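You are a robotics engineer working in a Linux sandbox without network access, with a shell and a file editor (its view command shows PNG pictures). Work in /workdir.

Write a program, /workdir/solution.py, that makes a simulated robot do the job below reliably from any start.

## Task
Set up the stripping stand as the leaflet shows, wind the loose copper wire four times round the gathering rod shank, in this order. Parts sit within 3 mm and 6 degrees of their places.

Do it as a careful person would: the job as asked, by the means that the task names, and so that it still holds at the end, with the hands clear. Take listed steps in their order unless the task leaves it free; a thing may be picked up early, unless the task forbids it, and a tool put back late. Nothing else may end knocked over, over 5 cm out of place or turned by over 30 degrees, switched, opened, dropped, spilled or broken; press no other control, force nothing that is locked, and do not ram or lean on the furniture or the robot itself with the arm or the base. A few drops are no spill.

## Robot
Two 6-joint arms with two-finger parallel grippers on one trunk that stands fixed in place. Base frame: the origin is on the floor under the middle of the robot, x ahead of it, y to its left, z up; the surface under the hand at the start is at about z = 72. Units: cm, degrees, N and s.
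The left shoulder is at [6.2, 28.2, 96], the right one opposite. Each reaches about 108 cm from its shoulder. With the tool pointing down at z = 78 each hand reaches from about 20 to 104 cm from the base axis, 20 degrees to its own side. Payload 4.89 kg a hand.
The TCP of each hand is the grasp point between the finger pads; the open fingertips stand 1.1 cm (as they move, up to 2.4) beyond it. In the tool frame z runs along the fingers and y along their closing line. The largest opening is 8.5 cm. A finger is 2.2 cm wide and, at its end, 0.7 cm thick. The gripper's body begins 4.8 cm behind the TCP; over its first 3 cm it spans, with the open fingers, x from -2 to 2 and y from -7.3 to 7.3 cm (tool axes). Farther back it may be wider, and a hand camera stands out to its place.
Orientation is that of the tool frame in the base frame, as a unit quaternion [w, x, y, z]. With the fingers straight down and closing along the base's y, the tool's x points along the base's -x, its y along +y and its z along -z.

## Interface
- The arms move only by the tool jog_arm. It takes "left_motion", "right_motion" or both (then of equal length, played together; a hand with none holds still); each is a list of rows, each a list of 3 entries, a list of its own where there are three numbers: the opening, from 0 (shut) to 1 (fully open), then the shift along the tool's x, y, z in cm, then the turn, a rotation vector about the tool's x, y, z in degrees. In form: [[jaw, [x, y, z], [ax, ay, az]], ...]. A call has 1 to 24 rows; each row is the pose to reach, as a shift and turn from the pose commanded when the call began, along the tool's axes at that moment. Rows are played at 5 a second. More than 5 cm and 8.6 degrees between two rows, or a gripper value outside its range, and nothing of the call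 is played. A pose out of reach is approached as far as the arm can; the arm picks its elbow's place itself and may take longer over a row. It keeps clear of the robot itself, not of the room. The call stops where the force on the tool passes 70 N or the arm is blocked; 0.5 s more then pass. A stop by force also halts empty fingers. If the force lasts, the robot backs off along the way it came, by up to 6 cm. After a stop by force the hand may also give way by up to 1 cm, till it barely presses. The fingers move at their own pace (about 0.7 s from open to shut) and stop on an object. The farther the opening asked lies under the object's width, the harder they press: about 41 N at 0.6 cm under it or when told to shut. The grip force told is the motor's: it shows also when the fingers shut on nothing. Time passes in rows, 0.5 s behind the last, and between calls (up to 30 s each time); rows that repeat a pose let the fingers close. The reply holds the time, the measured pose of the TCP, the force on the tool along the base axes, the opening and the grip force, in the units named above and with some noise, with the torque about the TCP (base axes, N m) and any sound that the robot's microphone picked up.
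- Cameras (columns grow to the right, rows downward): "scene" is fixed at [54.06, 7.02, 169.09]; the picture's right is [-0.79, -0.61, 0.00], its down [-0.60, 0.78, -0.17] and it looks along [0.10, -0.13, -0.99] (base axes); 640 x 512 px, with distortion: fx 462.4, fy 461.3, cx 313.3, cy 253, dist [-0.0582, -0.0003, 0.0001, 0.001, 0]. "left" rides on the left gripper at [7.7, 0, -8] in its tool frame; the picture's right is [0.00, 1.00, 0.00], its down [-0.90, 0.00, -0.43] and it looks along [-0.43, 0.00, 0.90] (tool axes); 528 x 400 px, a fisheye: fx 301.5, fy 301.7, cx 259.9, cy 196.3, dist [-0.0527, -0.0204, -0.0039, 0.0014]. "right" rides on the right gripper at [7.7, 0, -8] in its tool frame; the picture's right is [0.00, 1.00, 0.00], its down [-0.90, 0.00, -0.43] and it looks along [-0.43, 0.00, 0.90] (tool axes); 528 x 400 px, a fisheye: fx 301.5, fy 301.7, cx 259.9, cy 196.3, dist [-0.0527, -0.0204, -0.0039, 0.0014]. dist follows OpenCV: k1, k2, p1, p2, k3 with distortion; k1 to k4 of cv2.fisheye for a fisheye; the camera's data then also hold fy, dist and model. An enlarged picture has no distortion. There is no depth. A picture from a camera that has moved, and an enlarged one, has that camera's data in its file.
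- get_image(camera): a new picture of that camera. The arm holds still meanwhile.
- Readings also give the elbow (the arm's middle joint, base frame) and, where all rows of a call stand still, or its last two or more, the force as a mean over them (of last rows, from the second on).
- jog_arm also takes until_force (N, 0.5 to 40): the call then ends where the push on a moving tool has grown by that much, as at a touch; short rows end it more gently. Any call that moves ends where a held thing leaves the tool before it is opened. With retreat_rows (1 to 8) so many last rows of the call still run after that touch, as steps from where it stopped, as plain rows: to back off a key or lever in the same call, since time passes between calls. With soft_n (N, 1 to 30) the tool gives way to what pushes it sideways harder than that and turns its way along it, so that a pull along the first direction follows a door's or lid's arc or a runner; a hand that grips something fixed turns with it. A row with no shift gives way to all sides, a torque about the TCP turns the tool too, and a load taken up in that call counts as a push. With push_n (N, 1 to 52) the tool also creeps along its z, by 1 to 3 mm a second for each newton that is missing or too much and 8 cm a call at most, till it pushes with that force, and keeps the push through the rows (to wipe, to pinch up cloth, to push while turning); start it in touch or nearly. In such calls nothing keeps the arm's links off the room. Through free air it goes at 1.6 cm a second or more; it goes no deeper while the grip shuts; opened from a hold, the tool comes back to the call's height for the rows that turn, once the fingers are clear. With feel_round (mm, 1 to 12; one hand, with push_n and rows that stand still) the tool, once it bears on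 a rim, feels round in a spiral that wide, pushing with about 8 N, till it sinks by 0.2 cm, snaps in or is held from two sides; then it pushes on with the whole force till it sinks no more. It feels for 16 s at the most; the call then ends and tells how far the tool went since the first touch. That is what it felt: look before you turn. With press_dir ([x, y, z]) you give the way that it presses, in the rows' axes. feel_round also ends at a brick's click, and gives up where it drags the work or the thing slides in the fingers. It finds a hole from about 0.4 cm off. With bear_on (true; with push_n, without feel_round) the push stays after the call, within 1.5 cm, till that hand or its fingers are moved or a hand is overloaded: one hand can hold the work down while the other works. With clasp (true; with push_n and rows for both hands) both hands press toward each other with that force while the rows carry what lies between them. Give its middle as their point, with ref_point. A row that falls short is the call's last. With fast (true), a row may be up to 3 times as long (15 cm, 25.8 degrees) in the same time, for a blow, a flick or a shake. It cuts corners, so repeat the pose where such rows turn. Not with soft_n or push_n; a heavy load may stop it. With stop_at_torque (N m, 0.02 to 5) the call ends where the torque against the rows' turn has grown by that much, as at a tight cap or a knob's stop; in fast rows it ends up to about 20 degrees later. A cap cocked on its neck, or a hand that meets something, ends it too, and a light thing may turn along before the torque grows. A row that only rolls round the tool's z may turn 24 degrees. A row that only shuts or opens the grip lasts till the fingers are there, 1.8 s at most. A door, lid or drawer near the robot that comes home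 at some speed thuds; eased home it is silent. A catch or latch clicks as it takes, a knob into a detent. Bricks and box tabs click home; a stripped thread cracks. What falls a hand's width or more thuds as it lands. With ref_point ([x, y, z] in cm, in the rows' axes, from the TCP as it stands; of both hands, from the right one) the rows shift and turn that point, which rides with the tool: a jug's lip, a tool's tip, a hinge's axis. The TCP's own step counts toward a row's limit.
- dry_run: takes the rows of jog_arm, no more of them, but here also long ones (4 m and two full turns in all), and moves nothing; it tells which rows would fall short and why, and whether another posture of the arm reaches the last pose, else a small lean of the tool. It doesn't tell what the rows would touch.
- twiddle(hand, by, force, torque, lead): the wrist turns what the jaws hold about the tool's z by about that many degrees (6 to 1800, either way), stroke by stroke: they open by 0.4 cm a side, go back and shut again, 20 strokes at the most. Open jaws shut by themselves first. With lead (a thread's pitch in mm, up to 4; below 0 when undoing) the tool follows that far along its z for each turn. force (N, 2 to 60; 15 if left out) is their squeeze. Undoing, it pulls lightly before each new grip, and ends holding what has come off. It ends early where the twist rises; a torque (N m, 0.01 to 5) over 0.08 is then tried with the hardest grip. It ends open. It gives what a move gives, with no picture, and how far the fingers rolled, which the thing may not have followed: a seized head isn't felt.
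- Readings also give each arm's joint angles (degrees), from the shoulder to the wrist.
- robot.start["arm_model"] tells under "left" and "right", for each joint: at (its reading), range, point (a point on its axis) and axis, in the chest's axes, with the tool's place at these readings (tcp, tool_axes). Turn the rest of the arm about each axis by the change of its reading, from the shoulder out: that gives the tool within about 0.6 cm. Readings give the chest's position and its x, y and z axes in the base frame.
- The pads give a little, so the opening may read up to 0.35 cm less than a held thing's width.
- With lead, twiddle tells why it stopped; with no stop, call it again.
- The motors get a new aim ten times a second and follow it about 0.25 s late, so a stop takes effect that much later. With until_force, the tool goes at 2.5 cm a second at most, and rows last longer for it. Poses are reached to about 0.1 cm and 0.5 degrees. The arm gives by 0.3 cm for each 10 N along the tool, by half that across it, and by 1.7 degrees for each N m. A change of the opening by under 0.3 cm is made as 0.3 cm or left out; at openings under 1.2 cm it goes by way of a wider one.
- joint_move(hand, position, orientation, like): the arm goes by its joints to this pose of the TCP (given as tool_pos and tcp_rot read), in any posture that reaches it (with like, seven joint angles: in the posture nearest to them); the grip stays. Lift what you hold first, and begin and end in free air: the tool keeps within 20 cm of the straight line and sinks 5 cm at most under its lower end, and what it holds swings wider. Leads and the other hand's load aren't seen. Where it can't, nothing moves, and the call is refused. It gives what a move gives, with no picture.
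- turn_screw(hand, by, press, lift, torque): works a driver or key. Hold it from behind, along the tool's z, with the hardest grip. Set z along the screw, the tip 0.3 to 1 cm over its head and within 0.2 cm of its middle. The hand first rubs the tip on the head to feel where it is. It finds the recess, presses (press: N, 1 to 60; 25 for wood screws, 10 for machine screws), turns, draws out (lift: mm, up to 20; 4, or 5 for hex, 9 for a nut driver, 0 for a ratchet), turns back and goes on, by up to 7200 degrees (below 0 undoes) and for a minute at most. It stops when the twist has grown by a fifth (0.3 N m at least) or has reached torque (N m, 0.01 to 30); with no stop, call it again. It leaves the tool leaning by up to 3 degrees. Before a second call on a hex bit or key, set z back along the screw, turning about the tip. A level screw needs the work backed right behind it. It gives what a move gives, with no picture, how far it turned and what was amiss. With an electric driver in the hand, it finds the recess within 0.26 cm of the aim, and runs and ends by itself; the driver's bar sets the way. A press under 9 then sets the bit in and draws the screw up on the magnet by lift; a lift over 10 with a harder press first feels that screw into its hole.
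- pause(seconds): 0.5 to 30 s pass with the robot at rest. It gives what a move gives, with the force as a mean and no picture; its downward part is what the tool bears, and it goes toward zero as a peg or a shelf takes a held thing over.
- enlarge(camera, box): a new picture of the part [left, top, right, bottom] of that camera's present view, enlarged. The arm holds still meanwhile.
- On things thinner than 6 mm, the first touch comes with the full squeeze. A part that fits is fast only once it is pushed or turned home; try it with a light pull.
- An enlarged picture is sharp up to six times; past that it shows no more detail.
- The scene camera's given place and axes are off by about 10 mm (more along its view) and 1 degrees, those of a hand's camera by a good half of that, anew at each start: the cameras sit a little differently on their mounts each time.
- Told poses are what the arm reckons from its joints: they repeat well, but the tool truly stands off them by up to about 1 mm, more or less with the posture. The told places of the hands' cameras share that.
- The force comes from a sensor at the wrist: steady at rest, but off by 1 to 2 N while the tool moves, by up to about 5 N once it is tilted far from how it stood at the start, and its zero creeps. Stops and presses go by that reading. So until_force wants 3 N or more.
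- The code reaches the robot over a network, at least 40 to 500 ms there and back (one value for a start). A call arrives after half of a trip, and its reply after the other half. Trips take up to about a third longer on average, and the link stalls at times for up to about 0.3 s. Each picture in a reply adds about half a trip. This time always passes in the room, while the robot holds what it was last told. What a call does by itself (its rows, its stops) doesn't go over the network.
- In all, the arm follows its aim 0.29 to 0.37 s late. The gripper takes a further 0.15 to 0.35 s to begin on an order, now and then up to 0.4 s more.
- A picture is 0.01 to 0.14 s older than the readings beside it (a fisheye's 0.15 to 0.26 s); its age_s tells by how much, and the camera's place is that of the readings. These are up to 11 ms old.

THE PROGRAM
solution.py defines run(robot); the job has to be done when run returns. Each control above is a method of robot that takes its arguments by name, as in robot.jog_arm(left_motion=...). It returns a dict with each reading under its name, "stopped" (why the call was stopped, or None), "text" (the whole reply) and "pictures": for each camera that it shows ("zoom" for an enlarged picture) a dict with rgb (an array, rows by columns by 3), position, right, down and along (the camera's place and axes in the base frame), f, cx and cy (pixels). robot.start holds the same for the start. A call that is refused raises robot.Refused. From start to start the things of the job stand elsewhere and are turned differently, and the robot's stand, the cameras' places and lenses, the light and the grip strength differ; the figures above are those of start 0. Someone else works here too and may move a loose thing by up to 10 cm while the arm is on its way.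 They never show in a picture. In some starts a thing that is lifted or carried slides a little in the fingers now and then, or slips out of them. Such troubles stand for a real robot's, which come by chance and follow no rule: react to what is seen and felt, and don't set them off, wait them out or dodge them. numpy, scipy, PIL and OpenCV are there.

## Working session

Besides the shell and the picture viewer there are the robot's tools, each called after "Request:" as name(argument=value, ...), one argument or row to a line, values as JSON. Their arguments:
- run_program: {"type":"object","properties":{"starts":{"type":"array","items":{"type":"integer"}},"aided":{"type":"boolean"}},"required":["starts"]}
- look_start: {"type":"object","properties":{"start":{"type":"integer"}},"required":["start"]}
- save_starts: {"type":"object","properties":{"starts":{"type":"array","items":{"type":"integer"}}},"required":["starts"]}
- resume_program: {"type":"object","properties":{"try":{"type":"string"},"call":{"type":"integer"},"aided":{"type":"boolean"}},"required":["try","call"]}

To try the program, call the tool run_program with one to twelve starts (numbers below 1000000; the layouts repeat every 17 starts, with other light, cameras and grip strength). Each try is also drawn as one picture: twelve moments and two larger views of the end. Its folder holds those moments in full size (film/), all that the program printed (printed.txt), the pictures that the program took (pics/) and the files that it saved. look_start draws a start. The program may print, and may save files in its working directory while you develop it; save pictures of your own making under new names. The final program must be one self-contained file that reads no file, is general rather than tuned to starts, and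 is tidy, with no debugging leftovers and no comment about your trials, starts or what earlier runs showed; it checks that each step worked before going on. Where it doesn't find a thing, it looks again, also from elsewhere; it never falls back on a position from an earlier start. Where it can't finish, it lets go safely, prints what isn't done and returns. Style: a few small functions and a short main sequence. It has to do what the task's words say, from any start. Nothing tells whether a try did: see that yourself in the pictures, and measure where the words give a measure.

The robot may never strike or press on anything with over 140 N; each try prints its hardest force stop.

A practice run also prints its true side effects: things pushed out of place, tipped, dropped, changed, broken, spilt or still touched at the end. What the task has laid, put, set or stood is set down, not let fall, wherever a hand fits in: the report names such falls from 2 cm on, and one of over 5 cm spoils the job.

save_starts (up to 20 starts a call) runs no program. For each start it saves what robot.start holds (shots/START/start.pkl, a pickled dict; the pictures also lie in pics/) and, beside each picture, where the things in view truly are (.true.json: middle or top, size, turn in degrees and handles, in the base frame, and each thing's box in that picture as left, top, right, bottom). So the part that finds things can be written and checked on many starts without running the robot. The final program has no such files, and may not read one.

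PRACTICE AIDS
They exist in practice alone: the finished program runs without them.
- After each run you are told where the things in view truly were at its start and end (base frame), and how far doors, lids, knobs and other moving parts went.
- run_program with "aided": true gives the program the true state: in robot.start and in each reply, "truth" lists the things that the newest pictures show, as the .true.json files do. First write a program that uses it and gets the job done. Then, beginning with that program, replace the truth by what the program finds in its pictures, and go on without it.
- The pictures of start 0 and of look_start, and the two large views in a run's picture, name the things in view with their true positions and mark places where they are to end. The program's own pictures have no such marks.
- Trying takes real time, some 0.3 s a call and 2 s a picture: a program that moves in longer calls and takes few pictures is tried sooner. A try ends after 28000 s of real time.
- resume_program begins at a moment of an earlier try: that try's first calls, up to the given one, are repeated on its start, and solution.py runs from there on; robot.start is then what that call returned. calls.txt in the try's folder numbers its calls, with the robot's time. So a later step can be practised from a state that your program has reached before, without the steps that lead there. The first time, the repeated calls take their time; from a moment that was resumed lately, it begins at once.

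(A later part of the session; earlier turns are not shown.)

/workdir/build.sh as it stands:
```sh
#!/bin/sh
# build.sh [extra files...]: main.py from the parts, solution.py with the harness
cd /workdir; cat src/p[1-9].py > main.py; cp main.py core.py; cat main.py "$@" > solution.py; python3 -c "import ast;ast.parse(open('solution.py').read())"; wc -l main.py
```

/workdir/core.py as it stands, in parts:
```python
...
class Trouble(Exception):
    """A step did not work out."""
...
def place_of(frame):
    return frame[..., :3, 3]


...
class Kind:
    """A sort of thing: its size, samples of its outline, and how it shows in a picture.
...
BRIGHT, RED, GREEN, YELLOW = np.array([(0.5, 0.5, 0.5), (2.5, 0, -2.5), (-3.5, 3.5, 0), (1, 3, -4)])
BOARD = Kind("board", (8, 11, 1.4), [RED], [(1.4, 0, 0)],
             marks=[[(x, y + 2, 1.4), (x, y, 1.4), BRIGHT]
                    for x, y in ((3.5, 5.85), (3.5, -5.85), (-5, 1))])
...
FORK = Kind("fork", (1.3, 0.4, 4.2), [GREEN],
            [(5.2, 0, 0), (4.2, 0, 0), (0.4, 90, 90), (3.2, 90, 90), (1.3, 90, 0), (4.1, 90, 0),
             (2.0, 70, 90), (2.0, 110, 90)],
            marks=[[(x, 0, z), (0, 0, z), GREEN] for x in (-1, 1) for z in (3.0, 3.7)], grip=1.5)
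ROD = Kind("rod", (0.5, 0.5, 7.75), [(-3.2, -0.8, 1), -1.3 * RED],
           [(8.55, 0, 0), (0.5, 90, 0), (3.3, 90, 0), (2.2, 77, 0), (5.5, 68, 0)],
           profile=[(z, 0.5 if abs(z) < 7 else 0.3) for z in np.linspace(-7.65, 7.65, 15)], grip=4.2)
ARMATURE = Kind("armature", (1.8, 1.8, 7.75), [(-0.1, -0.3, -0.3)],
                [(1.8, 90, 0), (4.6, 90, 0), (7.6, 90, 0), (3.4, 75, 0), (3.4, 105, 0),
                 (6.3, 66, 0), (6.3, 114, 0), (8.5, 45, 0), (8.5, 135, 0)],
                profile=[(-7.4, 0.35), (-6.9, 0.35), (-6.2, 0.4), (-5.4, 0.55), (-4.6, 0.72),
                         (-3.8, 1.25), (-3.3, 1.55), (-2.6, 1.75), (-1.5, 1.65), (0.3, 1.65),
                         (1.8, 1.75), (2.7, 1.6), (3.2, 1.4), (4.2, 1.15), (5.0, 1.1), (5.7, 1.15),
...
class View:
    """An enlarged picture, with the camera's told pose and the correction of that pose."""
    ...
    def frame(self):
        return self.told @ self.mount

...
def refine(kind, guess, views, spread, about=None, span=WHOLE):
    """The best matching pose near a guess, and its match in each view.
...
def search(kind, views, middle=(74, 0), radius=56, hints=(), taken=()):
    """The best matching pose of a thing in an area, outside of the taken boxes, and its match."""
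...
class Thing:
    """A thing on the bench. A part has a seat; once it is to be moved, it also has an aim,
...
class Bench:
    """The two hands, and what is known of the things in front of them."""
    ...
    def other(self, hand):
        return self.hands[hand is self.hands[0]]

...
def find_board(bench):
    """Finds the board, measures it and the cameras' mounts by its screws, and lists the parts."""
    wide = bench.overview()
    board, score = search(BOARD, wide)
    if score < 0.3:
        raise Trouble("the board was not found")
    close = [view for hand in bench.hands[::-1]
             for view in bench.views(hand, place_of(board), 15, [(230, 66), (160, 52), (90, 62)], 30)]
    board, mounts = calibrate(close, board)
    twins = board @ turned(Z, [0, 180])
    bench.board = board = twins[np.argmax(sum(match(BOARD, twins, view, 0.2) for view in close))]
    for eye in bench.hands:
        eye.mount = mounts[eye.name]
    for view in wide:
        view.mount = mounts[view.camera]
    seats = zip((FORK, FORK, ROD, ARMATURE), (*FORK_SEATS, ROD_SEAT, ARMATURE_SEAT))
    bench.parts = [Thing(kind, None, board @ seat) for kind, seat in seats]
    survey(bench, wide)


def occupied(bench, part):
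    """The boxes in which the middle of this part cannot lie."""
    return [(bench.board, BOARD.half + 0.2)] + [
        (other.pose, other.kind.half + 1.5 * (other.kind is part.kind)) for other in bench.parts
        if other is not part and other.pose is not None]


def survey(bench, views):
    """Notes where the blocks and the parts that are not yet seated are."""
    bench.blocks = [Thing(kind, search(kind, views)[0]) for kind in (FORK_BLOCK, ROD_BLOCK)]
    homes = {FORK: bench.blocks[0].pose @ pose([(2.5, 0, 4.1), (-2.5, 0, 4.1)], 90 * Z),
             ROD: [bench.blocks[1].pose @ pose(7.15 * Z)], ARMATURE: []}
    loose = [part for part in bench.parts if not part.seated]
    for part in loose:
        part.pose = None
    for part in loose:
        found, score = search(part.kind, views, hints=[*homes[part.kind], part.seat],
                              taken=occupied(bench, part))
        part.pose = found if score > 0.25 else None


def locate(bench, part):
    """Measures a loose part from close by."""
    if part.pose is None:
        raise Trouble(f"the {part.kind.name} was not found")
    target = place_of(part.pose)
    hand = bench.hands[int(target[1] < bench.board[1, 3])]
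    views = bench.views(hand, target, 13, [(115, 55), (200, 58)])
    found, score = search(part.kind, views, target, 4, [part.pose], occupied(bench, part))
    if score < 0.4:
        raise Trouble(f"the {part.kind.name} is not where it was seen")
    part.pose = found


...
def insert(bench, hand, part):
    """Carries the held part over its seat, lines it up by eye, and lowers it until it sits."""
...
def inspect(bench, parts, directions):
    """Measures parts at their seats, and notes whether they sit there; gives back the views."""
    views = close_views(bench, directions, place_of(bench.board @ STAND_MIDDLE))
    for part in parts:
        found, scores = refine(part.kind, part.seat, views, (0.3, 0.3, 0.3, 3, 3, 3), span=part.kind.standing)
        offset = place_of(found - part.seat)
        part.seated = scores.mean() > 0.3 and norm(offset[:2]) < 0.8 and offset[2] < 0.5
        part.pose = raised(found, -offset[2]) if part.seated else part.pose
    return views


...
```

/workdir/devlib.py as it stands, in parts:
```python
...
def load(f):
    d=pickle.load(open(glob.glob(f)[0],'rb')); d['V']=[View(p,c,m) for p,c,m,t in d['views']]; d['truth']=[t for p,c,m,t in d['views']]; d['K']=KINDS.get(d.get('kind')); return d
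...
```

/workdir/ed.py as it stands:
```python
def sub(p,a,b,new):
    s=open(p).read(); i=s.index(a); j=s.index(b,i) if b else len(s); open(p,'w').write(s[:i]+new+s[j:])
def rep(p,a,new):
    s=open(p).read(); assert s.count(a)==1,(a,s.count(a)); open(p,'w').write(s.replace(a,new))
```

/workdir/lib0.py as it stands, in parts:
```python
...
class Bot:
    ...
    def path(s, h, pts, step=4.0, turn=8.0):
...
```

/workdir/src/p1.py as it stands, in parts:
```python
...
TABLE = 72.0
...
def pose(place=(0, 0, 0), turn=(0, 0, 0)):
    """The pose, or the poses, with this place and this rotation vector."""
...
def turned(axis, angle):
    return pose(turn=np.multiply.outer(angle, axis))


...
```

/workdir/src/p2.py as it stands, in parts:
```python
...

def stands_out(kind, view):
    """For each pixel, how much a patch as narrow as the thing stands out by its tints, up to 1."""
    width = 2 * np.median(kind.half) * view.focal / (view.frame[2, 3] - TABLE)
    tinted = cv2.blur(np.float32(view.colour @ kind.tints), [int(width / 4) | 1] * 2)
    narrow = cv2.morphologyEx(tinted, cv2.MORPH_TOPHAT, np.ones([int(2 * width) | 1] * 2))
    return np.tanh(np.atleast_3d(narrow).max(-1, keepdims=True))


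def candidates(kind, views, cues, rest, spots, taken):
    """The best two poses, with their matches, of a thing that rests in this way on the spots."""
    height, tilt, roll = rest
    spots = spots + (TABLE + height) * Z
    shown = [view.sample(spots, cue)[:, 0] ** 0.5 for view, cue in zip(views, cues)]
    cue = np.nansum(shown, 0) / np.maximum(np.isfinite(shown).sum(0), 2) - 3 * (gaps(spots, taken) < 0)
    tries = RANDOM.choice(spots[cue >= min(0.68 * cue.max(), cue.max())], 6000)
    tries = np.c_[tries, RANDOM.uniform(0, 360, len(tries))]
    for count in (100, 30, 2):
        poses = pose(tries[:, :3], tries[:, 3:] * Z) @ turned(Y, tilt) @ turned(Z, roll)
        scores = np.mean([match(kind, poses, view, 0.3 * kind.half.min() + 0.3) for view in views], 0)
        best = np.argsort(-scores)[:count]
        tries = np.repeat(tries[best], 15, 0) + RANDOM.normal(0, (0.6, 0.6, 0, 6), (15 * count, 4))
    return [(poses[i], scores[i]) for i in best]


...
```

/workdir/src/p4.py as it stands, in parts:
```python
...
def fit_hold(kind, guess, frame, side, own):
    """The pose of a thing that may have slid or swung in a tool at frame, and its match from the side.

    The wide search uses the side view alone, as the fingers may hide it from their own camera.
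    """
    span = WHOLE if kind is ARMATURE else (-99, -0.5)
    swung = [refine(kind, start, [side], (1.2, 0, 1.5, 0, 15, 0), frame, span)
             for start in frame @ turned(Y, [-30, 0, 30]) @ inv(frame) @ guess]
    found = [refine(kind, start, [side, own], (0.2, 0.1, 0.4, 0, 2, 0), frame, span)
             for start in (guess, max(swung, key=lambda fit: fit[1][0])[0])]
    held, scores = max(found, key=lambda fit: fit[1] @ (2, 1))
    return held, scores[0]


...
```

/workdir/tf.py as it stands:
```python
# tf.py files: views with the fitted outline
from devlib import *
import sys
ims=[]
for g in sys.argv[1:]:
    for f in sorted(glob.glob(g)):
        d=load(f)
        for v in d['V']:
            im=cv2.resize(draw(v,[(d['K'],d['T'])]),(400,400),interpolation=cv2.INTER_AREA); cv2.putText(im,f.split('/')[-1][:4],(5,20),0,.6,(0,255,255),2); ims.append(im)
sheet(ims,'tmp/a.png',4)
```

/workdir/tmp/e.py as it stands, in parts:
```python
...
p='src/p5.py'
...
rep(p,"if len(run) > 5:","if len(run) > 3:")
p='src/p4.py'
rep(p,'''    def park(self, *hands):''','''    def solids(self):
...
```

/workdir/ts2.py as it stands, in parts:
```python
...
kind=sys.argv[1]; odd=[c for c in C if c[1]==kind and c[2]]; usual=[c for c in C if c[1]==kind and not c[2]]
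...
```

```bash
cd /workdir && python3 - <<'E'
from ed import *
sub('src/p4.py','    swung = [refine(','    found = [refine(kind, start, [side, own]','''    sinking = -frame[2, :3] * (1, 0, 1)
    slips = [pose(turn=swing * Y) @ pose(slide * sinking) for swing in (-35, 0, 35) for slide in (0, 2.8)]
    swung = [refine(kind, start, [side], (0.8, 0.05, 1, 0, 15, 0), frame, span)
             for start in frame @ slips @ inv(frame) @ guess]
''')
E
export OMP_NUM_THREADS=1 OPENBLAS_NUM_THREADS=1; ./build.sh; python3 th.py rod 30 | grep -v "^0[35][13]"; python3 th.py fork 30; time python3 th.py armature 30
```

```text
1230 main.py
055_start125/f018 0.83 moved [ 3.44 -0.96 -3.5 ] 26 vs old [ 1.82 -0.08 -4.18] err None
055_start125/f020 0.84 moved [ 1.9  -1.28 -2.68] 23 vs old [ 1.18 -0.85 -2.4 ] err None
055_start125/f022 0.82 moved [ 2.11  1.61 -2.77] 25 vs old [ 2.73  1.98 -3.63] err None
055_start125/f024 0.76 moved [1.24 0.17 1.44] 38 vs old [ 1.1   0.2  -0.46] err None
055_start125/f026 0.63 moved [ 1.66  0.45 -1.09] 41 vs old [ 1.68  0.59 -1.83] err None
055_start125/f042 0.94 moved [-2.81 -2.57  1.03] 39 vs old [-0.08 -0.06 -0.17] err None
41 mean [ 0.05 -0.   -0.02] rms [0.09 0.05 0.06] max [0.23 0.13 0.16]
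41 mean [-0.07  0.04  0.19] rms [0.13 0.08 0.27] max [0.51 0.25 0.6 ]
031_start42/f013 0.92 moved [ 0.11  0.02 -2.17] 1 vs old [ 0.   -0.    0.01] err [0.04 0.02 0.05]
031_start46/f008 0.59 moved [ 0.06 -0.26  0.71] 36 vs old [-0.19 -0.23 -2.45] err [1.73 1.52 3.5 ]
032_start42/f013 0.93 moved [ 0.09  0.03 -1.62] 1 vs old [-0.04  0.01  0.02] err [0.01 0.08 0.05]
033_start65/f008 0.92 moved [ 0.02 -0.02 -1.61] 0 vs old [-0.03 -0.    0.01] err [ 0.04 -0.06  0.06]
051_start68/f008 0.74 moved [-0.65 -0.04  0.58] 21 vs old [-0.71 -0.02 -1.77] err [0.86 1.35 3.06]
051_start68/f033 0.95 moved [-1.45 -0.06 -2.44] 0 vs old [-0.01 -0.   -0.  ] err [-0.01 -0.02  0.06]
051_start69/f013 0.93 moved [ 0.11 -0.04 -1.86] 0 vs old [-0.  0. -0.] err [-0.04 -0.03  0.03]
051_start81/f008 0.68 moved [ 0.06 -0.24  0.41] 2 vs old [-0.12 -0.27 -1.47] err [-0.    0.44  3.1 ]
051_start91/f008 0.94 moved [-3.02 -0.27 -2.43] 44 vs old [-1.46 -0.12 -1.5 ] err [ 0.07 -0.03  0.24]
051_start91/f010 0.95 moved [-0.64 -0.05 -2.16] 8 vs old [-0.03 -0.   -0.03] err [-0.13 -0.04  0.18]
054_start105/f013 0.94 moved [ 1.64 -0.03 -2.3 ] 2 vs old [ 0.07  0.   -0.03] err None
42 mean [0.01 0.01 0.12] rms [0.06 0.11 0.14] max [0.1  0.36 0.24]
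42 mean [0.01 0.02 0.12] rms [0.06 0.1  0.14] max [0.12 0.32 0.24]
031_start34/f023 0.42 moved [ 0.28 -0.31  0.27] 67 vs old [ 0.32  0.   -0.88] err [ 0.33 -1.75  2.79]
031_start34/f031 0.46 moved [-0.18  0.07  0.97] 22 vs old [ 0.02  0.   -0.  ] err [-0.13 -0.55 -0.14]
031_start34/f035 0.55 moved [ 0.1   0.8  -1.35] 11 vs old [-0.08  0.02 -0.37] err [-0.18  0.1  -0.39]
031_start49/f023 0.44 moved [-0.11 -0.36 -0.79] 22 vs old [-0. -0.  0.] err [-0.06  0.06  0.1 ]
051_start69/f025 0.65 moved [-0.32  1.17 -2.17] 86 vs old [-0.64  1.13 -3.52] err [ 0.05  0.   -0.09]
051_start69/f027 0.63 moved [-0.41  2.23 -1.67] 77 vs old [-0.29  2.17 -0.73] err [-0.05  0.1   0.09]
051_start69/f033 0.58 moved [-0.19  1.92 -0.86] 72 vs old [-0.01  0.03 -0.  ] err [-0.01  0.03 -0.1 ]
051_start69/f037 0.38 moved [-0.16  0.23 -2.07] 12 vs old [ 0.14 -0.33 -1.45] err [ 0.01 -0.51 -1.48]
051_start74/f023 0.46 moved [-0.16 -1.13  1.85] 71 vs old [-0.07 -0.93  3.34] err [-0.09 -1.16  3.48]
054_start105/f025 0.49 moved [ 0.02 -0.05 -0.09] 0 vs old [-0.13  0.07 -0.84] err None
055_start122/f023 0.51 moved [ 0.02 -0.03  0.02] 0 vs old [-0.08 -0.02 -0.69] err None
031_start34/f033 0.44 moved [-0.01  0.    0.48] 2 vs old [-0.01 -0.02 -0.02] err [-0.15 -0.57  0.55]
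032_start49/f023 0.52 moved [-0.01 -0.17  1.06] 22 vs old [-0.05 -0.07  1.22] err [ 0.01 -0.12  1.3 ]
033_start58/f023 0.43 moved [-0.08  0.08  0.03] 2 vs old [-0.01 -0.01  0.02] err [0.01 0.1  0.1 ]
051_start68/f045 0.43 moved [-0.04 -0.   -0.1 ] 1 vs old [-0.03 -0.02 -0.  ] err [-0.02 -0.02  0.12]
051_start69/f029 0.64 moved [-0.21  2.11 -0.85] 79 vs old [-0.14  1.51 -0.67] err [-0.02  0.05 -0.05]
051_start69/f031 0.59 moved [-0.19  2.18 -0.71] 75 vs old [-0.22  1.84 -0.66] err [-0.07  0.09  0.07]
40 mean [-0.03 -0.03  0.09] rms [0.07 0.13 0.24] max [0.21 0.57 1.3 ]
40 mean [-0.02 -0.1   0.1 ] rms [0.08 0.38 0.2 ] max [0.22 1.74 0.73]
real	0m26.264s
user	0m48.805s
sys	0m0.269s
```

```bash
cd /workdir && python3 tf.py runs/031_start46/f008* runs/051_start68/f008* runs/051_start81/f008* runs/051_start74/f023* runs/031_start34/f023* runs/051_start69/f025*; for r in 031_start46 051_start68 051_start81; do grep -A7 "fit7 " runs/$r/log.txt | cut -c1-150; done; grep -A8 "fit22 " runs/051_start74/log.txt | cut -c1-150
```

```text
[38|100]   fit7 fork [0.17 0.14] moved [-0.6  -0.13 -0.13] [ 0.   2.2 -0. ] err [1.07 1.65 2.66] true yaw -81.0 tilt 37
[38|100]   fit8 fork [0.39 0.36] moved [ 0.25 -0.03  3.16] [ 0. 13. -0.] err [1.92 1.74 5.95] true yaw -81.0 tilt 37
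[42|112]   feel right short 10.41 [-0.1, -0.2, 0.4] 0.79
[54|135] search9 fork 0.54 [ 62.51 -21.94  77.2 ] z [ 0. -0.  1.] err [-0.19 -0.24 -0.  ] true yaw -84.0 tilt 8
[54|135] search10 fork 0.62 [ 69.47 -20.31  72.59] z [ 0.38 -0.92 -0.06] err [-0.23 -0.01  0.19] true yaw -68.0 tilt 90
[54|135] search11 rod 0.80 [83.06 23.44 80.55] z [-0. -0.  1.] err [ 0.06 -0.26  0.05] true yaw -79.0 tilt 0
[54|135] search12 armature 0.75 [72.32 25.96 73.76] z [ 0.03 -1.   -0.02] err [ 0.02 -0.04 -0.04] true yaw -88.0 tilt 0
[59|158] search13 fork 0.50 [ 62.77 -22.04  77.2 ] z [-0. -0.  1.] err [ 0.07 -0.34 -0.  ] true yaw -84.0 tilt 8
[38|106]   fit7 fork [0.1  0.46] moved [ 0.19 -0.01  1.04] [-0.   1.3 -0. ] err [1.71 1.38 3.52] true yaw -91.0 tilt 28
[38|106]   fit8 fork [0.66 0.46] moved [ 0.06 -0.02  2.35] [-0.1 19.3 -0.2] err [1.58 1.37 4.83] true yaw -91.0 tilt 28
[39|106]    ! stopped in row 5 (right hand): the held thing left the tool; the commanded pose is now the measured one []
[52|134] search9 fork 0.93 [75.78 -0.41 75.29] z [ 0.48  0.88 -0.01] err [-0.02  0.09  0.09] true yaw -53.0 tilt 90
[52|134] search10 fork 0.67 [ 73.73 -29.15  77.19] z [-0.  0.  1.] err [ 0.13  0.15 -0.01] true yaw -57.0 tilt 0
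[52|134] search11 rod 0.70 [86.38 11.31 80.55] z [-0. -0.  1.] err [-0.12  0.21  0.05] true yaw -105.0 tilt 0
[52|134] search12 armature 0.72 [70.19 22.74 73.91] z [ 0.46 -0.89 -0.  ] err [-0.11  0.14  0.11] true yaw -63.0 tilt 0
[52|134] ===== seat fork
[38|120]   fit7 fork [0.7 0.4] moved [ 0.1  -0.25  0.43] [ 0.   2.1 -0. ] err [0.03 0.43 3.13] true yaw -90.0 tilt 11
[38|120]   fit8 fork [0.68 0.54] moved [0.18 0.04 1.88] [ 0.   3.1 -0. ] err [0.12 0.71 4.57] true yaw -90.0 tilt 11
[42|134]   feel right short 10.07 [0.0, -0.3, 1.4] 0.82
[54|161] search9 fork 0.73 [72.13  0.71 77.  ] z [-0.  0.  1.] err [-0.17 -0.09 -0.  ] true yaw -90.0 tilt 0
[54|161] search10 fork 0.57 [ 60.19 -29.82  77.2 ] z [ 0. -0.  1.] err [-0.21 -0.02 -0.  ] true yaw -106.0 tilt 0
[54|161] search11 rod 0.71 [85.18  9.63 80.55] z [-0.  0.  1.] err [-0.12 -0.17  0.05] true yaw -81.0 tilt 0
[54|161] search12 armature 0.76 [67.66 21.11 73.72] z [ 0.22 -0.97 -0.01] err [-0.04 -0.09 -0.08] true yaw -77.0 tilt 0
[54|161] ===== seat fork
[113|293]   fit22 armature [0.33 0.2 ] moved [ 0.06 -0.25  0.9 ] [-1.2  0.   0. ] err [ 0.13 -0.28  2.53] true yaw -90.0 tilt 32
[113|293]   fit23 armature [0.44 0.37] moved [-0.09 -0.2  -1.49] [21.  -0.1 -0.1] err [-0.02 -0.23  0.14] true yaw -90.0 tilt 32
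[116|296]   fit24 armature [0.56 0.54] moved [-0.12 -0.   -0.17] [ 2. -0.  0.] err [-0.21 -0.13  0.11] true yaw -90.0 tilt 21
[116|296]   fit25 armature [0.56 0.54] moved [-0.12 -0.   -0.17] [ 2. -0.  0.] err [-0.22 -0.13  0.11] true yaw -90.0 tilt 21
[118|302]   feel left short 1.29 [-0.1, -0.6, -1.7] 3.28
[126|320]   fit26 armature [0.69 0.68] moved [ 0.05 -0.01  0.15] [-0.5  0.2 -1. ] err [-0.08 -0.03  0.16] true yaw -89.0 tilt 18
[126|320] ===== wind
[146|366] * seen 0.08,-0.03 0.11,-0.02 -0.00,0.03 0.01,0.04 true 0.03,0.03 0.13,0.02
[146|366] * trace27 len 17.25 sweep -21..35 tip [8.5 5.9 0.8]
```

View /workdir/tmp/a.png

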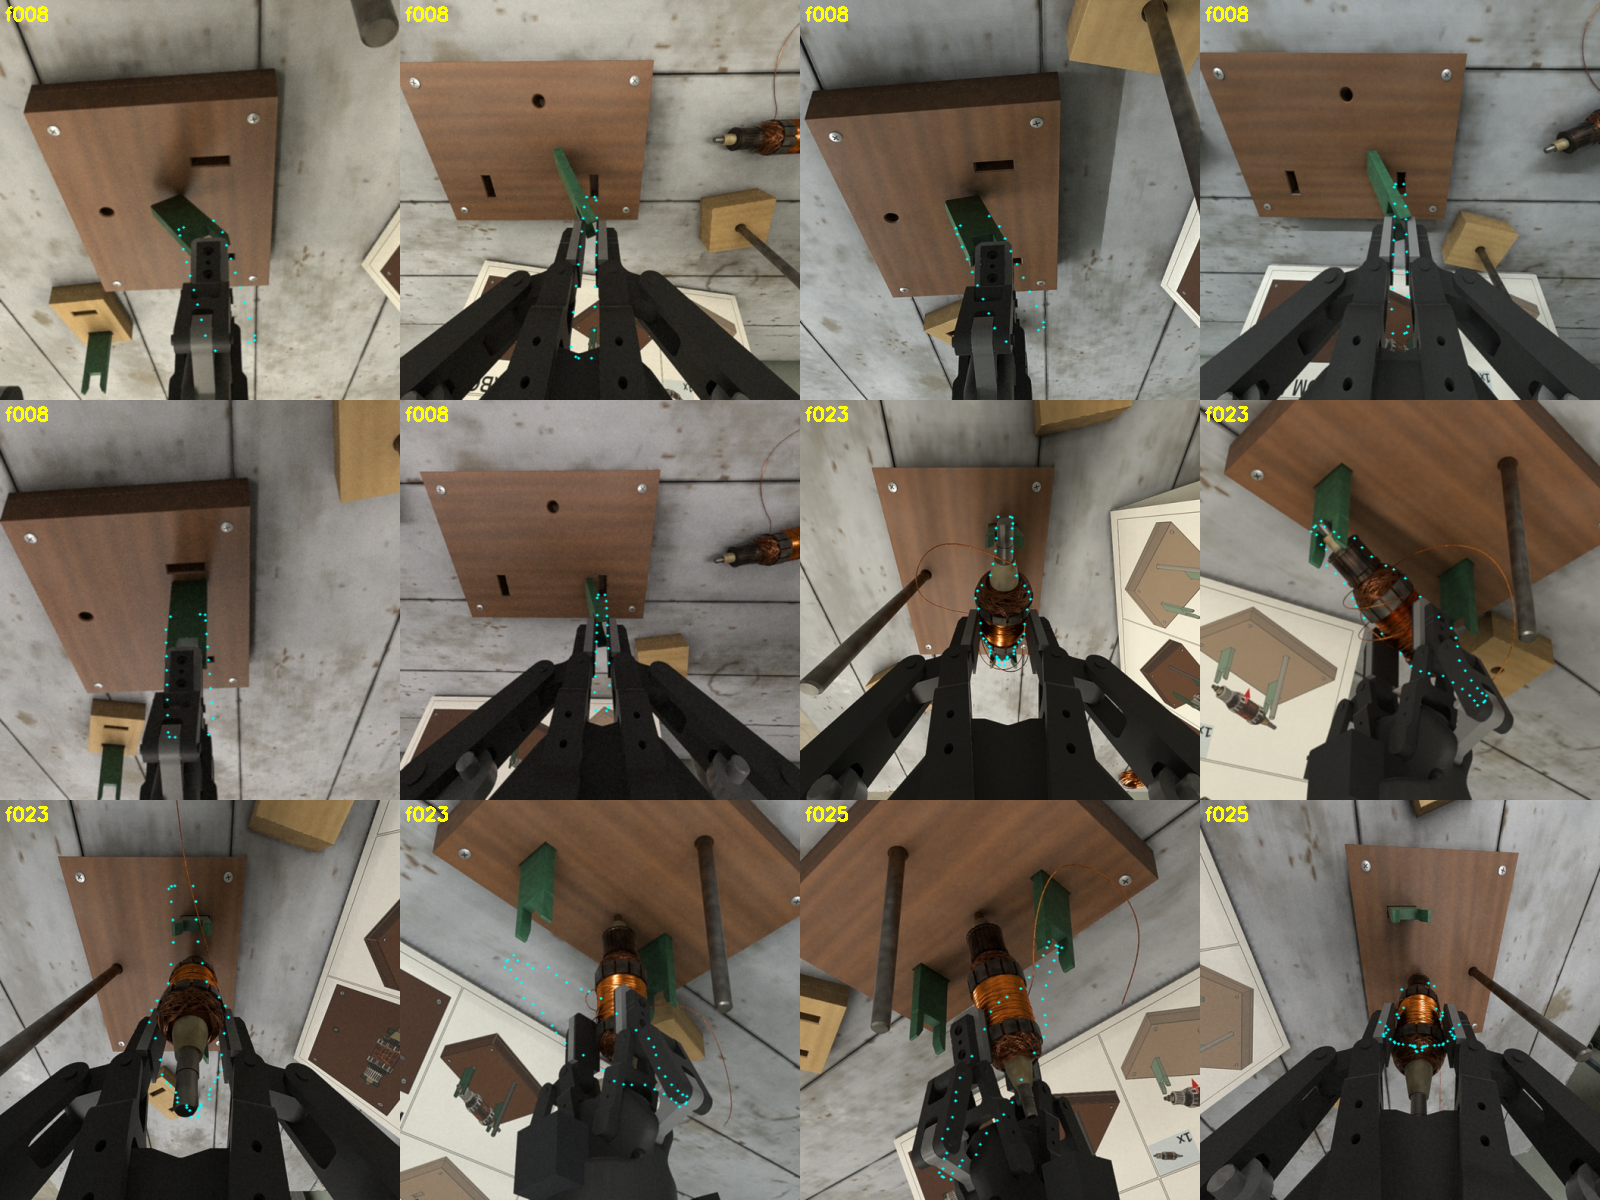

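```bash
cd /workdir && python3 - <<'E'
from ed import *
sub('src/p4.py','    sinking = -frame','    held, scores = max(found','''    sinking = -frame[2, :3] * (1, 0, 1)
    slips = [turned(Y, swing) @ pose(slide * sinking) for swing in (-55, -20, 20, 55) for slide in (0.5, 2.8)]
    slipped = [refine(kind, start, [side], (0.8, 0.05, 1, 0, 15, 0), frame, span)[0]
               for start in frame @ slips @ inv(frame) @ guess]
    found = [refine(kind, start, [side, own], (0.2, 0.1, 0.4, 0, 2, 0), frame, span)
             for start in (guess, *slipped)]
''')
E
export OMP_NUM_THREADS=1 OPENBLAS_NUM_THREADS=1; ./build.sh; python3 th.py rod 30 | grep -v "^0[35][13]"; python3 th.py fork 30; time python3 th.py armature 30
```

```text
1230 main.py
055_start125/f018 0.83 moved [ 3.43 -0.95 -3.5 ] 26 vs old [ 1.81 -0.06 -4.18] err None
055_start125/f020 0.84 moved [ 1.89 -1.28 -2.7 ] 23 vs old [ 1.16 -0.85 -2.41] err None
055_start125/f022 0.83 moved [ 2.13  1.65 -2.79] 25 vs old [ 2.75  2.01 -3.65] err None
055_start125/f024 0.73 moved [ 3.5   0.44 -1.09] 32 vs old [ 3.35  0.47 -2.98] err None
055_start125/f026 0.65 moved [ 2.28  0.46 -1.12] 37 vs old [ 2.3   0.6  -1.87] err None
055_start125/f042 0.94 moved [-2.81 -2.57  1.03] 39 vs old [-0.07 -0.06 -0.17] err None
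41 mean [ 0.05 -0.   -0.02] rms [0.08 0.05 0.06] max [0.16 0.13 0.15]
41 mean [-0.07  0.04  0.19] rms [0.13 0.08 0.27] max [0.51 0.25 0.58]
031_start42/f013 0.92 moved [ 0.1   0.01 -2.17] 1 vs old [-0.01 -0.01  0.01] err [0.03 0.02 0.04]
031_start46/f008 0.60 moved [ 0.07 -0.25  0.71] 36 vs old [-0.18 -0.22 -2.45] err [1.74 1.53 3.5 ]
032_start42/f013 0.93 moved [ 0.11  0.04 -1.61] 1 vs old [-0.02  0.02  0.03] err [0.04 0.08 0.05]
033_start65/f008 0.92 moved [ 0.04 -0.01 -1.6 ] 1 vs old [-0.01  0.    0.02] err [ 0.06 -0.05  0.06]
051_start68/f008 0.74 moved [-0.63 -0.04  0.66] 21 vs old [-0.69 -0.02 -1.69] err [0.89 1.35 3.14]
051_start68/f033 0.95 moved [-1.45 -0.06 -2.44] 0 vs old [-0.01 -0.   -0.  ] err [-0.01 -0.02  0.06]
051_start69/f013 0.93 moved [ 0.1  -0.04 -1.85] 0 vs old [-0.01  0.    0.01] err [-0.04 -0.03  0.05]
051_start81/f008 0.70 moved [ 0.11 -0.26  0.43] 2 vs old [-0.07 -0.29 -1.45] err [0.05 0.42 3.12]
051_start91/f008 0.94 moved [-3.03 -0.27 -2.43] 44 vs old [-1.47 -0.12 -1.5 ] err [ 0.06 -0.03  0.25]
051_start91/f010 0.95 moved [-0.64 -0.04 -2.15] 8 vs old [-0.04  0.   -0.02] err [-0.13 -0.04  0.19]
054_start105/f013 0.94 moved [ 1.64 -0.03 -2.3 ] 2 vs old [ 0.07  0.   -0.03] err None
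42 mean [0.01 0.01 0.13] rms [0.06 0.11 0.14] max [0.12 0.34 0.23]
42 mean [0.01 0.02 0.12] rms [0.06 0.1  0.14] max [0.12 0.32 0.24]
031_start34/f023 0.41 moved [ 0.28 -0.31  0.26] 67 vs old [ 0.32  0.   -0.89] err [ 0.33 -1.75  2.78]
031_start34/f031 0.43 moved [-0.06  1.08  0.51] 42 vs old [ 0.15  1.01 -0.46] err [-0.    0.46 -0.6 ]
031_start34/f035 0.55 moved [ 0.01  0.89 -1.21] 11 vs old [-0.17  0.11 -0.23] err [-0.27  0.19 -0.25]
031_start49/f023 0.44 moved [-0.11 -0.35 -0.8 ] 22 vs old [0. 0. 0.] err [-0.06  0.06  0.09]
051_start69/f025 0.65 moved [-0.32  1.17 -2.17] 86 vs old [-0.64  1.13 -3.52] err [ 0.05  0.   -0.09]
051_start69/f027 0.63 moved [-0.33  2.25 -1.69] 78 vs old [-0.22  2.19 -0.75] err [0.03 0.11 0.07]
051_start69/f033 0.58 moved [-0.26  1.98 -0.78] 72 vs old [-0.08  0.09  0.07] err [-0.08  0.09 -0.03]
051_start69/f037 0.42 moved [-0.17  0.33 -2.07] 13 vs old [ 0.13 -0.22 -1.46] err [ 0.01 -0.41 -1.49]
051_start74/f023 0.41 moved [-0.06 -0.05 -1.56] 24 vs old [ 0.03  0.15 -0.07] err [ 0.01 -0.08  0.07]
054_start105/f025 0.49 moved [ 0.   -0.07 -0.04] 0 vs old [-0.15  0.06 -0.78] err None
055_start122/f023 0.50 moved [ 0.05  0.03 -0.04] 0 vs old [-0.04  0.05 -0.75] err None
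031_start34/f033 0.44 moved [-0.    0.01  0.49] 2 vs old [ 0.   -0.01 -0.02] err [-0.14 -0.56  0.55]
032_start49/f023 0.52 moved [-0.03 -0.15  1.07] 22 vs old [-0.06 -0.05  1.23] err [-0.   -0.1   1.31]
033_start58/f023 0.43 moved [-0.09  0.08  0.05] 2 vs old [-0.02 -0.01  0.04] err [0.01 0.1  0.12]
051_start69/f029 0.64 moved [-0.21  2.11 -0.85] 79 vs old [-0.14  1.51 -0.66] err [-0.01  0.05 -0.05]
051_start69/f031 0.60 moved [-0.19  2.17 -0.72] 75 vs old [-0.22  1.82 -0.67] err [-0.07  0.08  0.06]
40 mean [-0.04 -0.03  0.09] rms [0.08 0.13 0.24] max [0.22 0.56 1.31]
40 mean [-0.02 -0.1   0.1 ] rms [0.08 0.38 0.2 ] max [0.22 1.74 0.73]
real	1m4.719s
user	1m59.719s
sys	0m0.309s
```

```bash
cd /workdir && python3 - <<'E'
from ed import *
rep('src/p4.py',"""    if score < 0.3:
        raise Trouble(f"the {part.kind.name} was not seen in the hand")""","""    if score < 0.25:
        raise Trouble(f"the {part.kind.name} was not seen in the hand")""")
rep('src/p4.py',"""    return [(bench.board, BOARD.half + 0.2)] + [
        (other.pose, other.kind.half + 1.5 * (other.kind is part.kind)) for other in bench.parts
""","""    return [(bench.board, BOARD.half + 0.2)] + [
        (other.pose, other.kind.half + 1.5 * (other.kind is part.kind)) for other in bench.blocks + bench.parts
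""")
sub('src/p4.py',"    loose = [part for part in bench.parts if not part.seated]","def locate(",'''    loose = {part: part.pose for part in bench.parts if not part.seated}
    for part in loose:
        part.pose = None
    for part, last in loose.items():
        hints = [*homes[part.kind], part.seat] + [last] * (last is not None)
        found, score = search(part.kind, views, hints=hints, taken=occupied(bench, part))
        part.pose = found if score > 0.25 else None


''')
E
export OMP_NUM_THREADS=1 OPENBLAS_NUM_THREADS=1; ./build.sh
cat > tmp/t3.py <<'E'
import sys; sys.path.insert(0,'/workdir')
from devlib import *
import core, multiprocessing as mp
np.set_printoptions(precision=2,suppress=True)
OLD=Kind("rod", (0.5, 0.5, 7.75), [(-2, -0.5, 0.5), -RED],ROD.rests,profile=[(z, 0.5) for z in np.linspace(-7.2, 7.2, 13)])
NEW=ROD
def one(f):
    d=load(f); c=[np.array(t['centre']) for tr in d['truth'] for t in tr or [] if t['name']=='gathering rod']
    if not c or 'seats' not in d: return
    out=[]
    for K in (OLD,NEW):
        core.ROD=K
        T,s=refine(K,d['seats'][2],d['V'],(.3,.3,.3,3,3,3),span=K.standing)
        out+=[*(place_of(T)-c[-1]),s.mean()]
    return out+[abs(d.get('sweep',0))>360]
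def absent(r):
    S=sorted(glob.glob(r+'/state_*.pkl')); seat=pickle.load(open(S[0],'rb'))['parts'][2][1]
    for f in sorted(glob.glob(r+'/f*refine.pkl')):
        d=load(f)
        if d['kind']=='fork' and d['spread'][3]==3:
            out=[]
            for K in (OLD,NEW):
                core.ROD=K; out.append(refine(K,seat,d['V'],(.3,.3,.3,3,3,3),span=K.standing)[1].mean())
            return out
if __name__=='__main__':
    for f in ('runs/055_start116/f053*','runs/055_start125/f036*'):
        d=load(f); print(refine(ROD,d['guess'],d['V'],d['spread'])[1])
    P=mp.Pool(2)
    R=np.array([r for r in P.map(one,sorted(glob.glob('runs/05[123]*/f*wire.pkl')),1) if r])
    for w in (0,1):
        E=R[R[:,-1]==w]; print(len(E),'mean',E.mean(0),'sd',E.std(0),'min',E.min(0),'max',E.max(0))
    print(np.array(P.map(absent,sorted(glob.glob('runs/05[45]*')))).T)
E
python3 tmp/t3.py
```

```text
1230 main.py
[0.33]
[0.47]
17 mean [-0.03 -0.03 -0.18  0.67 -0.03 -0.03 -0.01  0.74  0.  ] sd [0.03 0.04 0.05 0.02 0.03 0.04 0.12 0.03 0.  ] min [-0.08 -0.11 -0.27  0.65 -0.08 -0.1  -0.27  0.69  0.  ] max [ 0.06  0.04 -0.08  0.71  0.03  0.05  0.19  0.78  0.  ]
13 mean [ 0.    0.01 -0.26  0.64  0.01  0.   -0.07  0.71  1.  ] sd [0.05 0.05 0.05 0.02 0.05 0.06 0.25 0.05 0.  ] min [-0.07 -0.12 -0.37  0.59 -0.07 -0.12 -0.79  0.62  1.  ] max [ 0.08  0.08 -0.18  0.67  0.11  0.07  0.25  0.78  1.  ]
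[[0.17 0.11 0.14 0.18 0.18 0.17 0.16 0.17 0.21 0.14 0.16 0.15 0.12 0.14
  0.16 0.22 0.14 0.13 0.14 0.15 0.16 0.15 0.17 0.18]
 [0.16 0.19 0.23 0.22 0.22 0.2  0.22 0.2  0.21 0.16 0.23 0.21 0.19 0.2
  0.14 0.25 0.21 0.21 0.26 0.24 0.21 0.2  0.22 0.17]]
```

```bash
cd /workdir && export OMP_NUM_THREADS=1 OPENBLAS_NUM_THREADS=1; cat > tmp/t4.py <<'E'
import sys; sys.path.insert(0,'/workdir')
from devlib import *
import core, multiprocessing as mp
np.set_printoptions(precision=2,suppress=True,linewidth=200)
def one(f):
    d=load(f); out=[]
    for K,seat in zip((FORK,FORK,ROD,ARMATURE),d['seats']):
        T,s=refine(K,seat,d['V'],(.3,.3,.3,3,3,3),span=K.standing)
        out+=[place_of(T-seat)[2],s.mean()]
    return out
def two(r):
    for f in sorted(glob.glob(r+'/f*refine.pkl'))[::-1]:
        d=pickle.load(open(f,'rb'))
        if d['kind']=='rod' and d['spread'][3]==3:
            d=load(f); T,s=refine(ROD,d['guess'],d['V'],d['spread'],span=ROD.standing); return [*place_of(T-d['guess']),s.mean()]
if __name__=='__main__':
    P=mp.Pool(2)
    E=np.array(P.map(one,sorted(glob.glob('runs/05[45]*/f*wire.pkl')),1)); print(len(E),'\nmean',E.mean(0),'\nsd',E.std(0),'\nmin',E.min(0),'\nmax',E.max(0))
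    E=np.array([r for r in P.map(two,sorted(glob.glob('runs/05[145]*'))) if r]); print(len(E),'\nmean',E.mean(0),'\nsd',E.std(0),'\nmin',E.min(0),'\nmax',E.max(0))
E
python3 tmp/t4.py; python3 ts2.py fork 30 10; python3 ts2.py armature 20 10
```

```text
48 
mean [-0.09  0.75 -0.09  0.74 -0.13  0.71  0.1   0.65] 
sd [0.04 0.02 0.04 0.01 0.23 0.04 0.03 0.01] 
min [-0.19  0.72 -0.17  0.7  -0.78  0.62  0.04  0.61] 
max [-0.    0.78 -0.01  0.77  0.27  0.79  0.17  0.68]
33 
mean [0.02 0.01 0.09 0.91] 
sd [0.04 0.04 0.07 0.02] 
min [-0.01 -0.22 -0.21  0.83] 
max [0.2  0.06 0.2  0.94]
019_start46/f055 True 4 1.5 0.49 [73.3, -12.7, 74.6] 4
57 bad 1 odd scores [0.84, 0.9, 0.46, 0.69, 0.7, 0.48, 0.69, 0.74, 0.69, 0.47, 0.69, 0.7, 0.67, 0.78, 0.7, 0.79, 0.85, 0.93, 0.7, 0.67, 0.79, 0.67, 0.78, 0.44, 0.63, 0.42, 0.63, 0.47, 0.63, 0.7, 0.64, 0.79, 0.68, 0.79, 0.67, 0.78, 0.67, 0.79, 0.7, 0.78, 0.62, 0.71, 0.93, 0.97, 0.73, 0.84] time 2.719298245614035
018_start17/f040 True 4 6.0 0.45 [79.3, -5.3, 74.0] 6
018_start17/f041 True 2 6.4 0.36 [80.2, -4.7, 73.8] 4
031_start34/f025 True 2 1.1 0.4 [77.3, -2.3, 79.7] 4
19 bad 3 odd scores [0.6, 0.62, 0.53, 0.56, 0.53] time 5.526315789473684
```

```bash
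cd /workdir && export OMP_NUM_THREADS=1 OPENBLAS_NUM_THREADS=1; sed -i 's/part.seated = scores.mean() > 0.3 /part.seated = scores.mean() > 0.4 /' src/p4.py; cat src_v9/p[1-9].py > core.py; python3 ts2.py armature 20 10; ./build.sh; cat > tmp/t5.py <<'E'
import sys; sys.path.insert(0,'/workdir')
from devlib import *
import core, multiprocessing as mp
cv2.setNumThreads(1)
np.set_printoptions(precision=2,suppress=True,linewidth=200)
def one(r):
    S=sorted(glob.glob(r+'/state_*.pkl'),key=lambda f:int(f.split('_')[-1][:-4])); st=pickle.load(open(S[0],'rb'))
    d=load(r+'/f001_search.pkl'); t=time.time()
    B,s=search(BOARD,[View(p,c,pose()) for p,c,m,_ in d['views']])
    b=Bench.__new__(Bench); b.board=st['board']; b.parts=[Thing(k,None,p[1]) for k,p in zip((FORK,FORK,ROD,ARMATURE),st['parts'])]
    survey(b,d['V'])
    return [norm(place_of(B-st['board'])),s]+[norm(place_of(x.pose-y)) for x,y in zip(b.blocks,st['blocks'])]+[min(norm(place_of(x.pose-y[0])) for y in st['parts']) for x in b.parts]+[norm(place_of(b.parts[0].pose-b.parts[1].pose)),time.time()-t]
if __name__=='__main__':
    print(np.array(mp.Pool(2).map(one,sorted(glob.glob('runs/05[45]*')),1)))
E
python3 tmp/t5.py
```

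```text
19 bad 0 odd scores [0.6, 0.67, 0.6, 0.51, 0.62, 0.53, 0.56, 0.53] time 4.7894736842105265
1230 main.py
[[ 0.59  0.53  0.01  0.01  0.    0.    0.    0.    5.05 20.44]
 [ 0.23  0.51  0.    0.01  0.01  0.    0.    0.    5.   19.41]
 [ 0.35  0.61  0.01  0.    0.    0.    0.09  0.    4.96 21.05]
 [ 0.72  0.52  0.    0.01  0.01  0.    0.06  0.    4.97 20.95]
 [ 0.17  0.54  0.    0.01  0.    0.    0.06  0.    4.98 20.5 ]
 [ 0.78  0.51  0.    0.    0.    0.    0.02  0.    4.95 19.43]
 [ 0.06  0.62  0.    0.    0.    0.    0.07  0.01  5.02 19.76]
 [ 0.25  0.53  0.01  0.    0.    0.01  0.05  0.01  5.06 19.84]
 [ 0.3   0.55  0.    0.    0.01  0.01  0.07  0.    5.03 19.51]
 [ 0.35  0.63  0.    0.    0.    0.    0.02  0.    4.95 20.23]
 [ 0.42  0.54  0.    0.    0.    0.    0.02  0.    4.95 20.62]
 [ 0.17  0.66  0.    0.    0.01  0.    0.06  0.01  4.97 20.4 ]
 [ 0.41  0.5   0.    0.01  0.01  0.    0.04  0.01  4.97 20.47]
 [ 0.71  0.62  0.    0.    0.    0.02  0.03  0.    4.96 19.  ]
 [ 0.45  0.5   0.    0.    0.01  0.    0.03  0.    5.12 19.68]
 [ 0.83  0.53  0.    0.01  0.    0.    0.02  0.01  4.92 20.02]
 [ 0.62  0.5   0.    0.01  0.01  0.    0.04  0.1   4.93 20.88]
 [ 0.54  0.6   0.    0.    0.    0.01  0.08  0.    4.98 20.18]
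 [ 0.72  0.55  0.    0.01  0.    0.01  0.1   0.    5.06 21.  ]
 [ 0.74  0.51  0.    0.    0.    0.01  0.13  0.    4.95 20.2 ]
 [ 0.56  0.65  0.    0.    0.    0.    0.14  0.    5.   20.2 ]
 [ 0.46  0.62  0.    0.    0.01  0.    0.15  0.    4.97 19.95]
 [ 0.1   0.64  0.01  0.    0.    0.    0.08  0.01  4.96 19.5 ]
 [ 0.44  0.54  0.    0.    0.    0.    0.06  0.01  4.98 19.29]]
```

```bash
cd /workdir && export OMP_NUM_THREADS=1 OPENBLAS_NUM_THREADS=1; cat > tmp/morecases.py <<'E'
if sys.argv[1]=='armature': C=C+[c for c in C if c[2]]*3
E
cat src_v9/p[1-9].py > core.py; python3 ts2.py armature 60 1; ./build.sh;  python3 ts2.py armature 60 1
```

```text
031_start34/f028 True 2 1.5 0.41 [77.4, -2.5, 79.3] 3
33 bad 1 odd scores [0.6, 0.67, 0.6, 0.51, 0.62, 0.53, 0.56, 0.53, 0.6, 0.67, 0.6, 0.51, 0.62, 0.53, 0.56, 0.53, 0.6, 0.67, 0.61, 0.51, 0.62, 0.53, 0.56, 0.53, 0.6, 0.67, 0.61, 0.52, 0.62, 0.56, 0.53] time 4.393939393939394
1230 main.py
018_start17/f040 True 4 6.0 0.45 [79.3, -5.3, 74.0] 6
018_start17/f041 True 2 6.4 0.36 [80.2, -4.7, 73.8] 3
031_start34/f025 True 2 1.1 0.4 [77.3, -2.3, 79.7] 3
018_start17/f040 True 4 6.0 0.44 [79.2, -5.3, 73.9] 6
018_start17/f041 True 2 6.4 0.36 [80.2, -4.7, 73.8] 3
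018_start17/f040 True 4 6.0 0.45 [79.2, -5.3, 73.9] 5
018_start17/f041 True 2 6.3 0.34 [80.2, -4.8, 73.9] 3
031_start34/f025 True 2 1.1 0.4 [77.3, -2.3, 79.6] 3
018_start17/f040 True 4 6.2 0.41 [79.9, -5.2, 73.9] 5
018_start17/f041 True 2 6.4 0.36 [80.2, -4.7, 73.8] 3
33 bad 10 odd scores [0.6, 0.62, 0.53, 0.56, 0.53, 0.61, 0.51, 0.62, 0.53, 0.56, 0.53, 0.6, 0.62, 0.53, 0.56, 0.53, 0.6, 0.5, 0.62, 0.53, 0.56, 0.53] time 4.454545454545454
```

```bash
cd /workdir && python3 - <<'E'
from ed import *
sub('src/p2.py','def stands_out(','def candidates(','''def stands_out(kind, view):
    """For each pixel, how much it stands out by the thing's tints, up to 1."""
    tinted = np.float32((view.colour - np.median(view.colour[::8, ::8], (0, 1))) @ kind.tints)
    if kind is ROD:  # nearly as grey as the table, it shows only as a narrow streak
        width = view.focal / (view.frame[2, 3] - TABLE)
        tinted = cv2.blur(tinted, [int(width / 4) | 1] * 2)
        tinted = cv2.morphologyEx(tinted, cv2.MORPH_TOPHAT, np.ones([int(2 * width) | 1] * 2))
    return np.tanh(tinted.max(-1, keepdims=True))


''')
rep('src/p2.py',"[:, 0] ** 0.5 for view, cue","[:, 0] for view, cue")
rep('src/p2.py',"min(0.68 * cue.max(), cue.max())], 6000)","min(0.45 * cue.max(), cue.max())], 6000)")
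E
export OMP_NUM_THREADS=1 OPENBLAS_NUM_THREADS=1; ./build.sh;  python3 ts2.py armature 60 1; python3 ts2.py rod 40 10; python3 ts2.py fork 30 5
```

```text
1232 main.py
018_start17/f040 True 4 6.0 0.44 [79.2, -5.3, 73.9] 7
018_start17/f041 True 2 6.4 0.36 [80.2, -4.7, 73.8] 3
031_start34/f028 True 2 1.5 0.39 [77.5, -2.5, 79.4] 4
018_start17/f040 True 4 6.0 0.45 [79.2, -5.3, 73.9] 7
018_start17/f041 True 2 6.4 0.36 [80.2, -4.7, 73.9] 4
031_start34/f025 True 2 1.2 0.4 [77.4, -2.3, 79.6] 4
031_start34/f028 True 2 1.5 0.39 [77.4, -2.5, 79.4] 3
018_start17/f040 True 4 6.0 0.44 [79.2, -5.3, 73.9] 8
018_start17/f041 True 2 6.4 0.35 [80.2, -4.7, 73.8] 4
031_start34/f028 True 2 1.5 0.39 [77.4, -2.5, 79.4] 4
018_start17/f040 True 4 6.0 0.46 [79.3, -5.3, 74.0] 10
018_start17/f041 True 2 6.4 0.35 [80.2, -4.7, 73.8] 5
031_start34/f025 True 2 1.1 0.4 [77.4, -2.3, 79.7] 4
33 bad 13 odd scores [0.61, 0.5, 0.62, 0.56, 0.53, 0.6, 0.62, 0.56, 0.53, 0.6, 0.5, 0.62, 0.56, 0.53, 0.6, 0.62, 0.53, 0.56, 0.53] time 6.181818181818182
031_start38/f041 True 4 10.8 0.64 [75.0, 0.2, 75.3] 5
051_start69/f063 True 4 13.2 0.59 [60.3, -4.5, 75.3] 5
055_start116/f050 True 4 36.6 0.57 [93.4, -23.3, 74.1] 5
055_start116/f054 True 4 40.3 0.55 [66.2, -24.2, 72.5] 5
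055_start116/f057 True 4 18.0 0.52 [94.9, 26.0, 72.5] 5
055_start116/f064 True 4 42.1 0.56 [94.7, -28.6, 72.5] 5
38 bad 6 odd scores [0.78, 0.76, 0.75, 0.78, 0.76, 0.75, 0.77, 0.76, 0.63, 0.7, 0.63, 0.69, 0.66, 0.68, 0.67, 0.68, 0.68, 0.86, 0.57, 0.83, 0.56] time 4.5
019_start46/f055 True 4 1.5 0.49 [73.3, -12.7, 74.6] 4
52 bad 1 odd scores [0.84, 0.9, 0.46, 0.69, 0.7, 0.48, 0.69, 0.74, 0.69, 0.47, 0.69, 0.7, 0.67, 0.78, 0.7, 0.79, 0.85, 0.93, 0.7, 0.67, 0.79, 0.67, 0.78, 0.44, 0.63, 0.42, 0.63, 0.47, 0.63, 0.7, 0.64, 0.79, 0.68, 0.79, 0.67, 0.78, 0.67, 0.79, 0.7, 0.78, 0.62, 0.71, 0.93, 0.97, 0.73, 0.84] time 3.019230769230769
```

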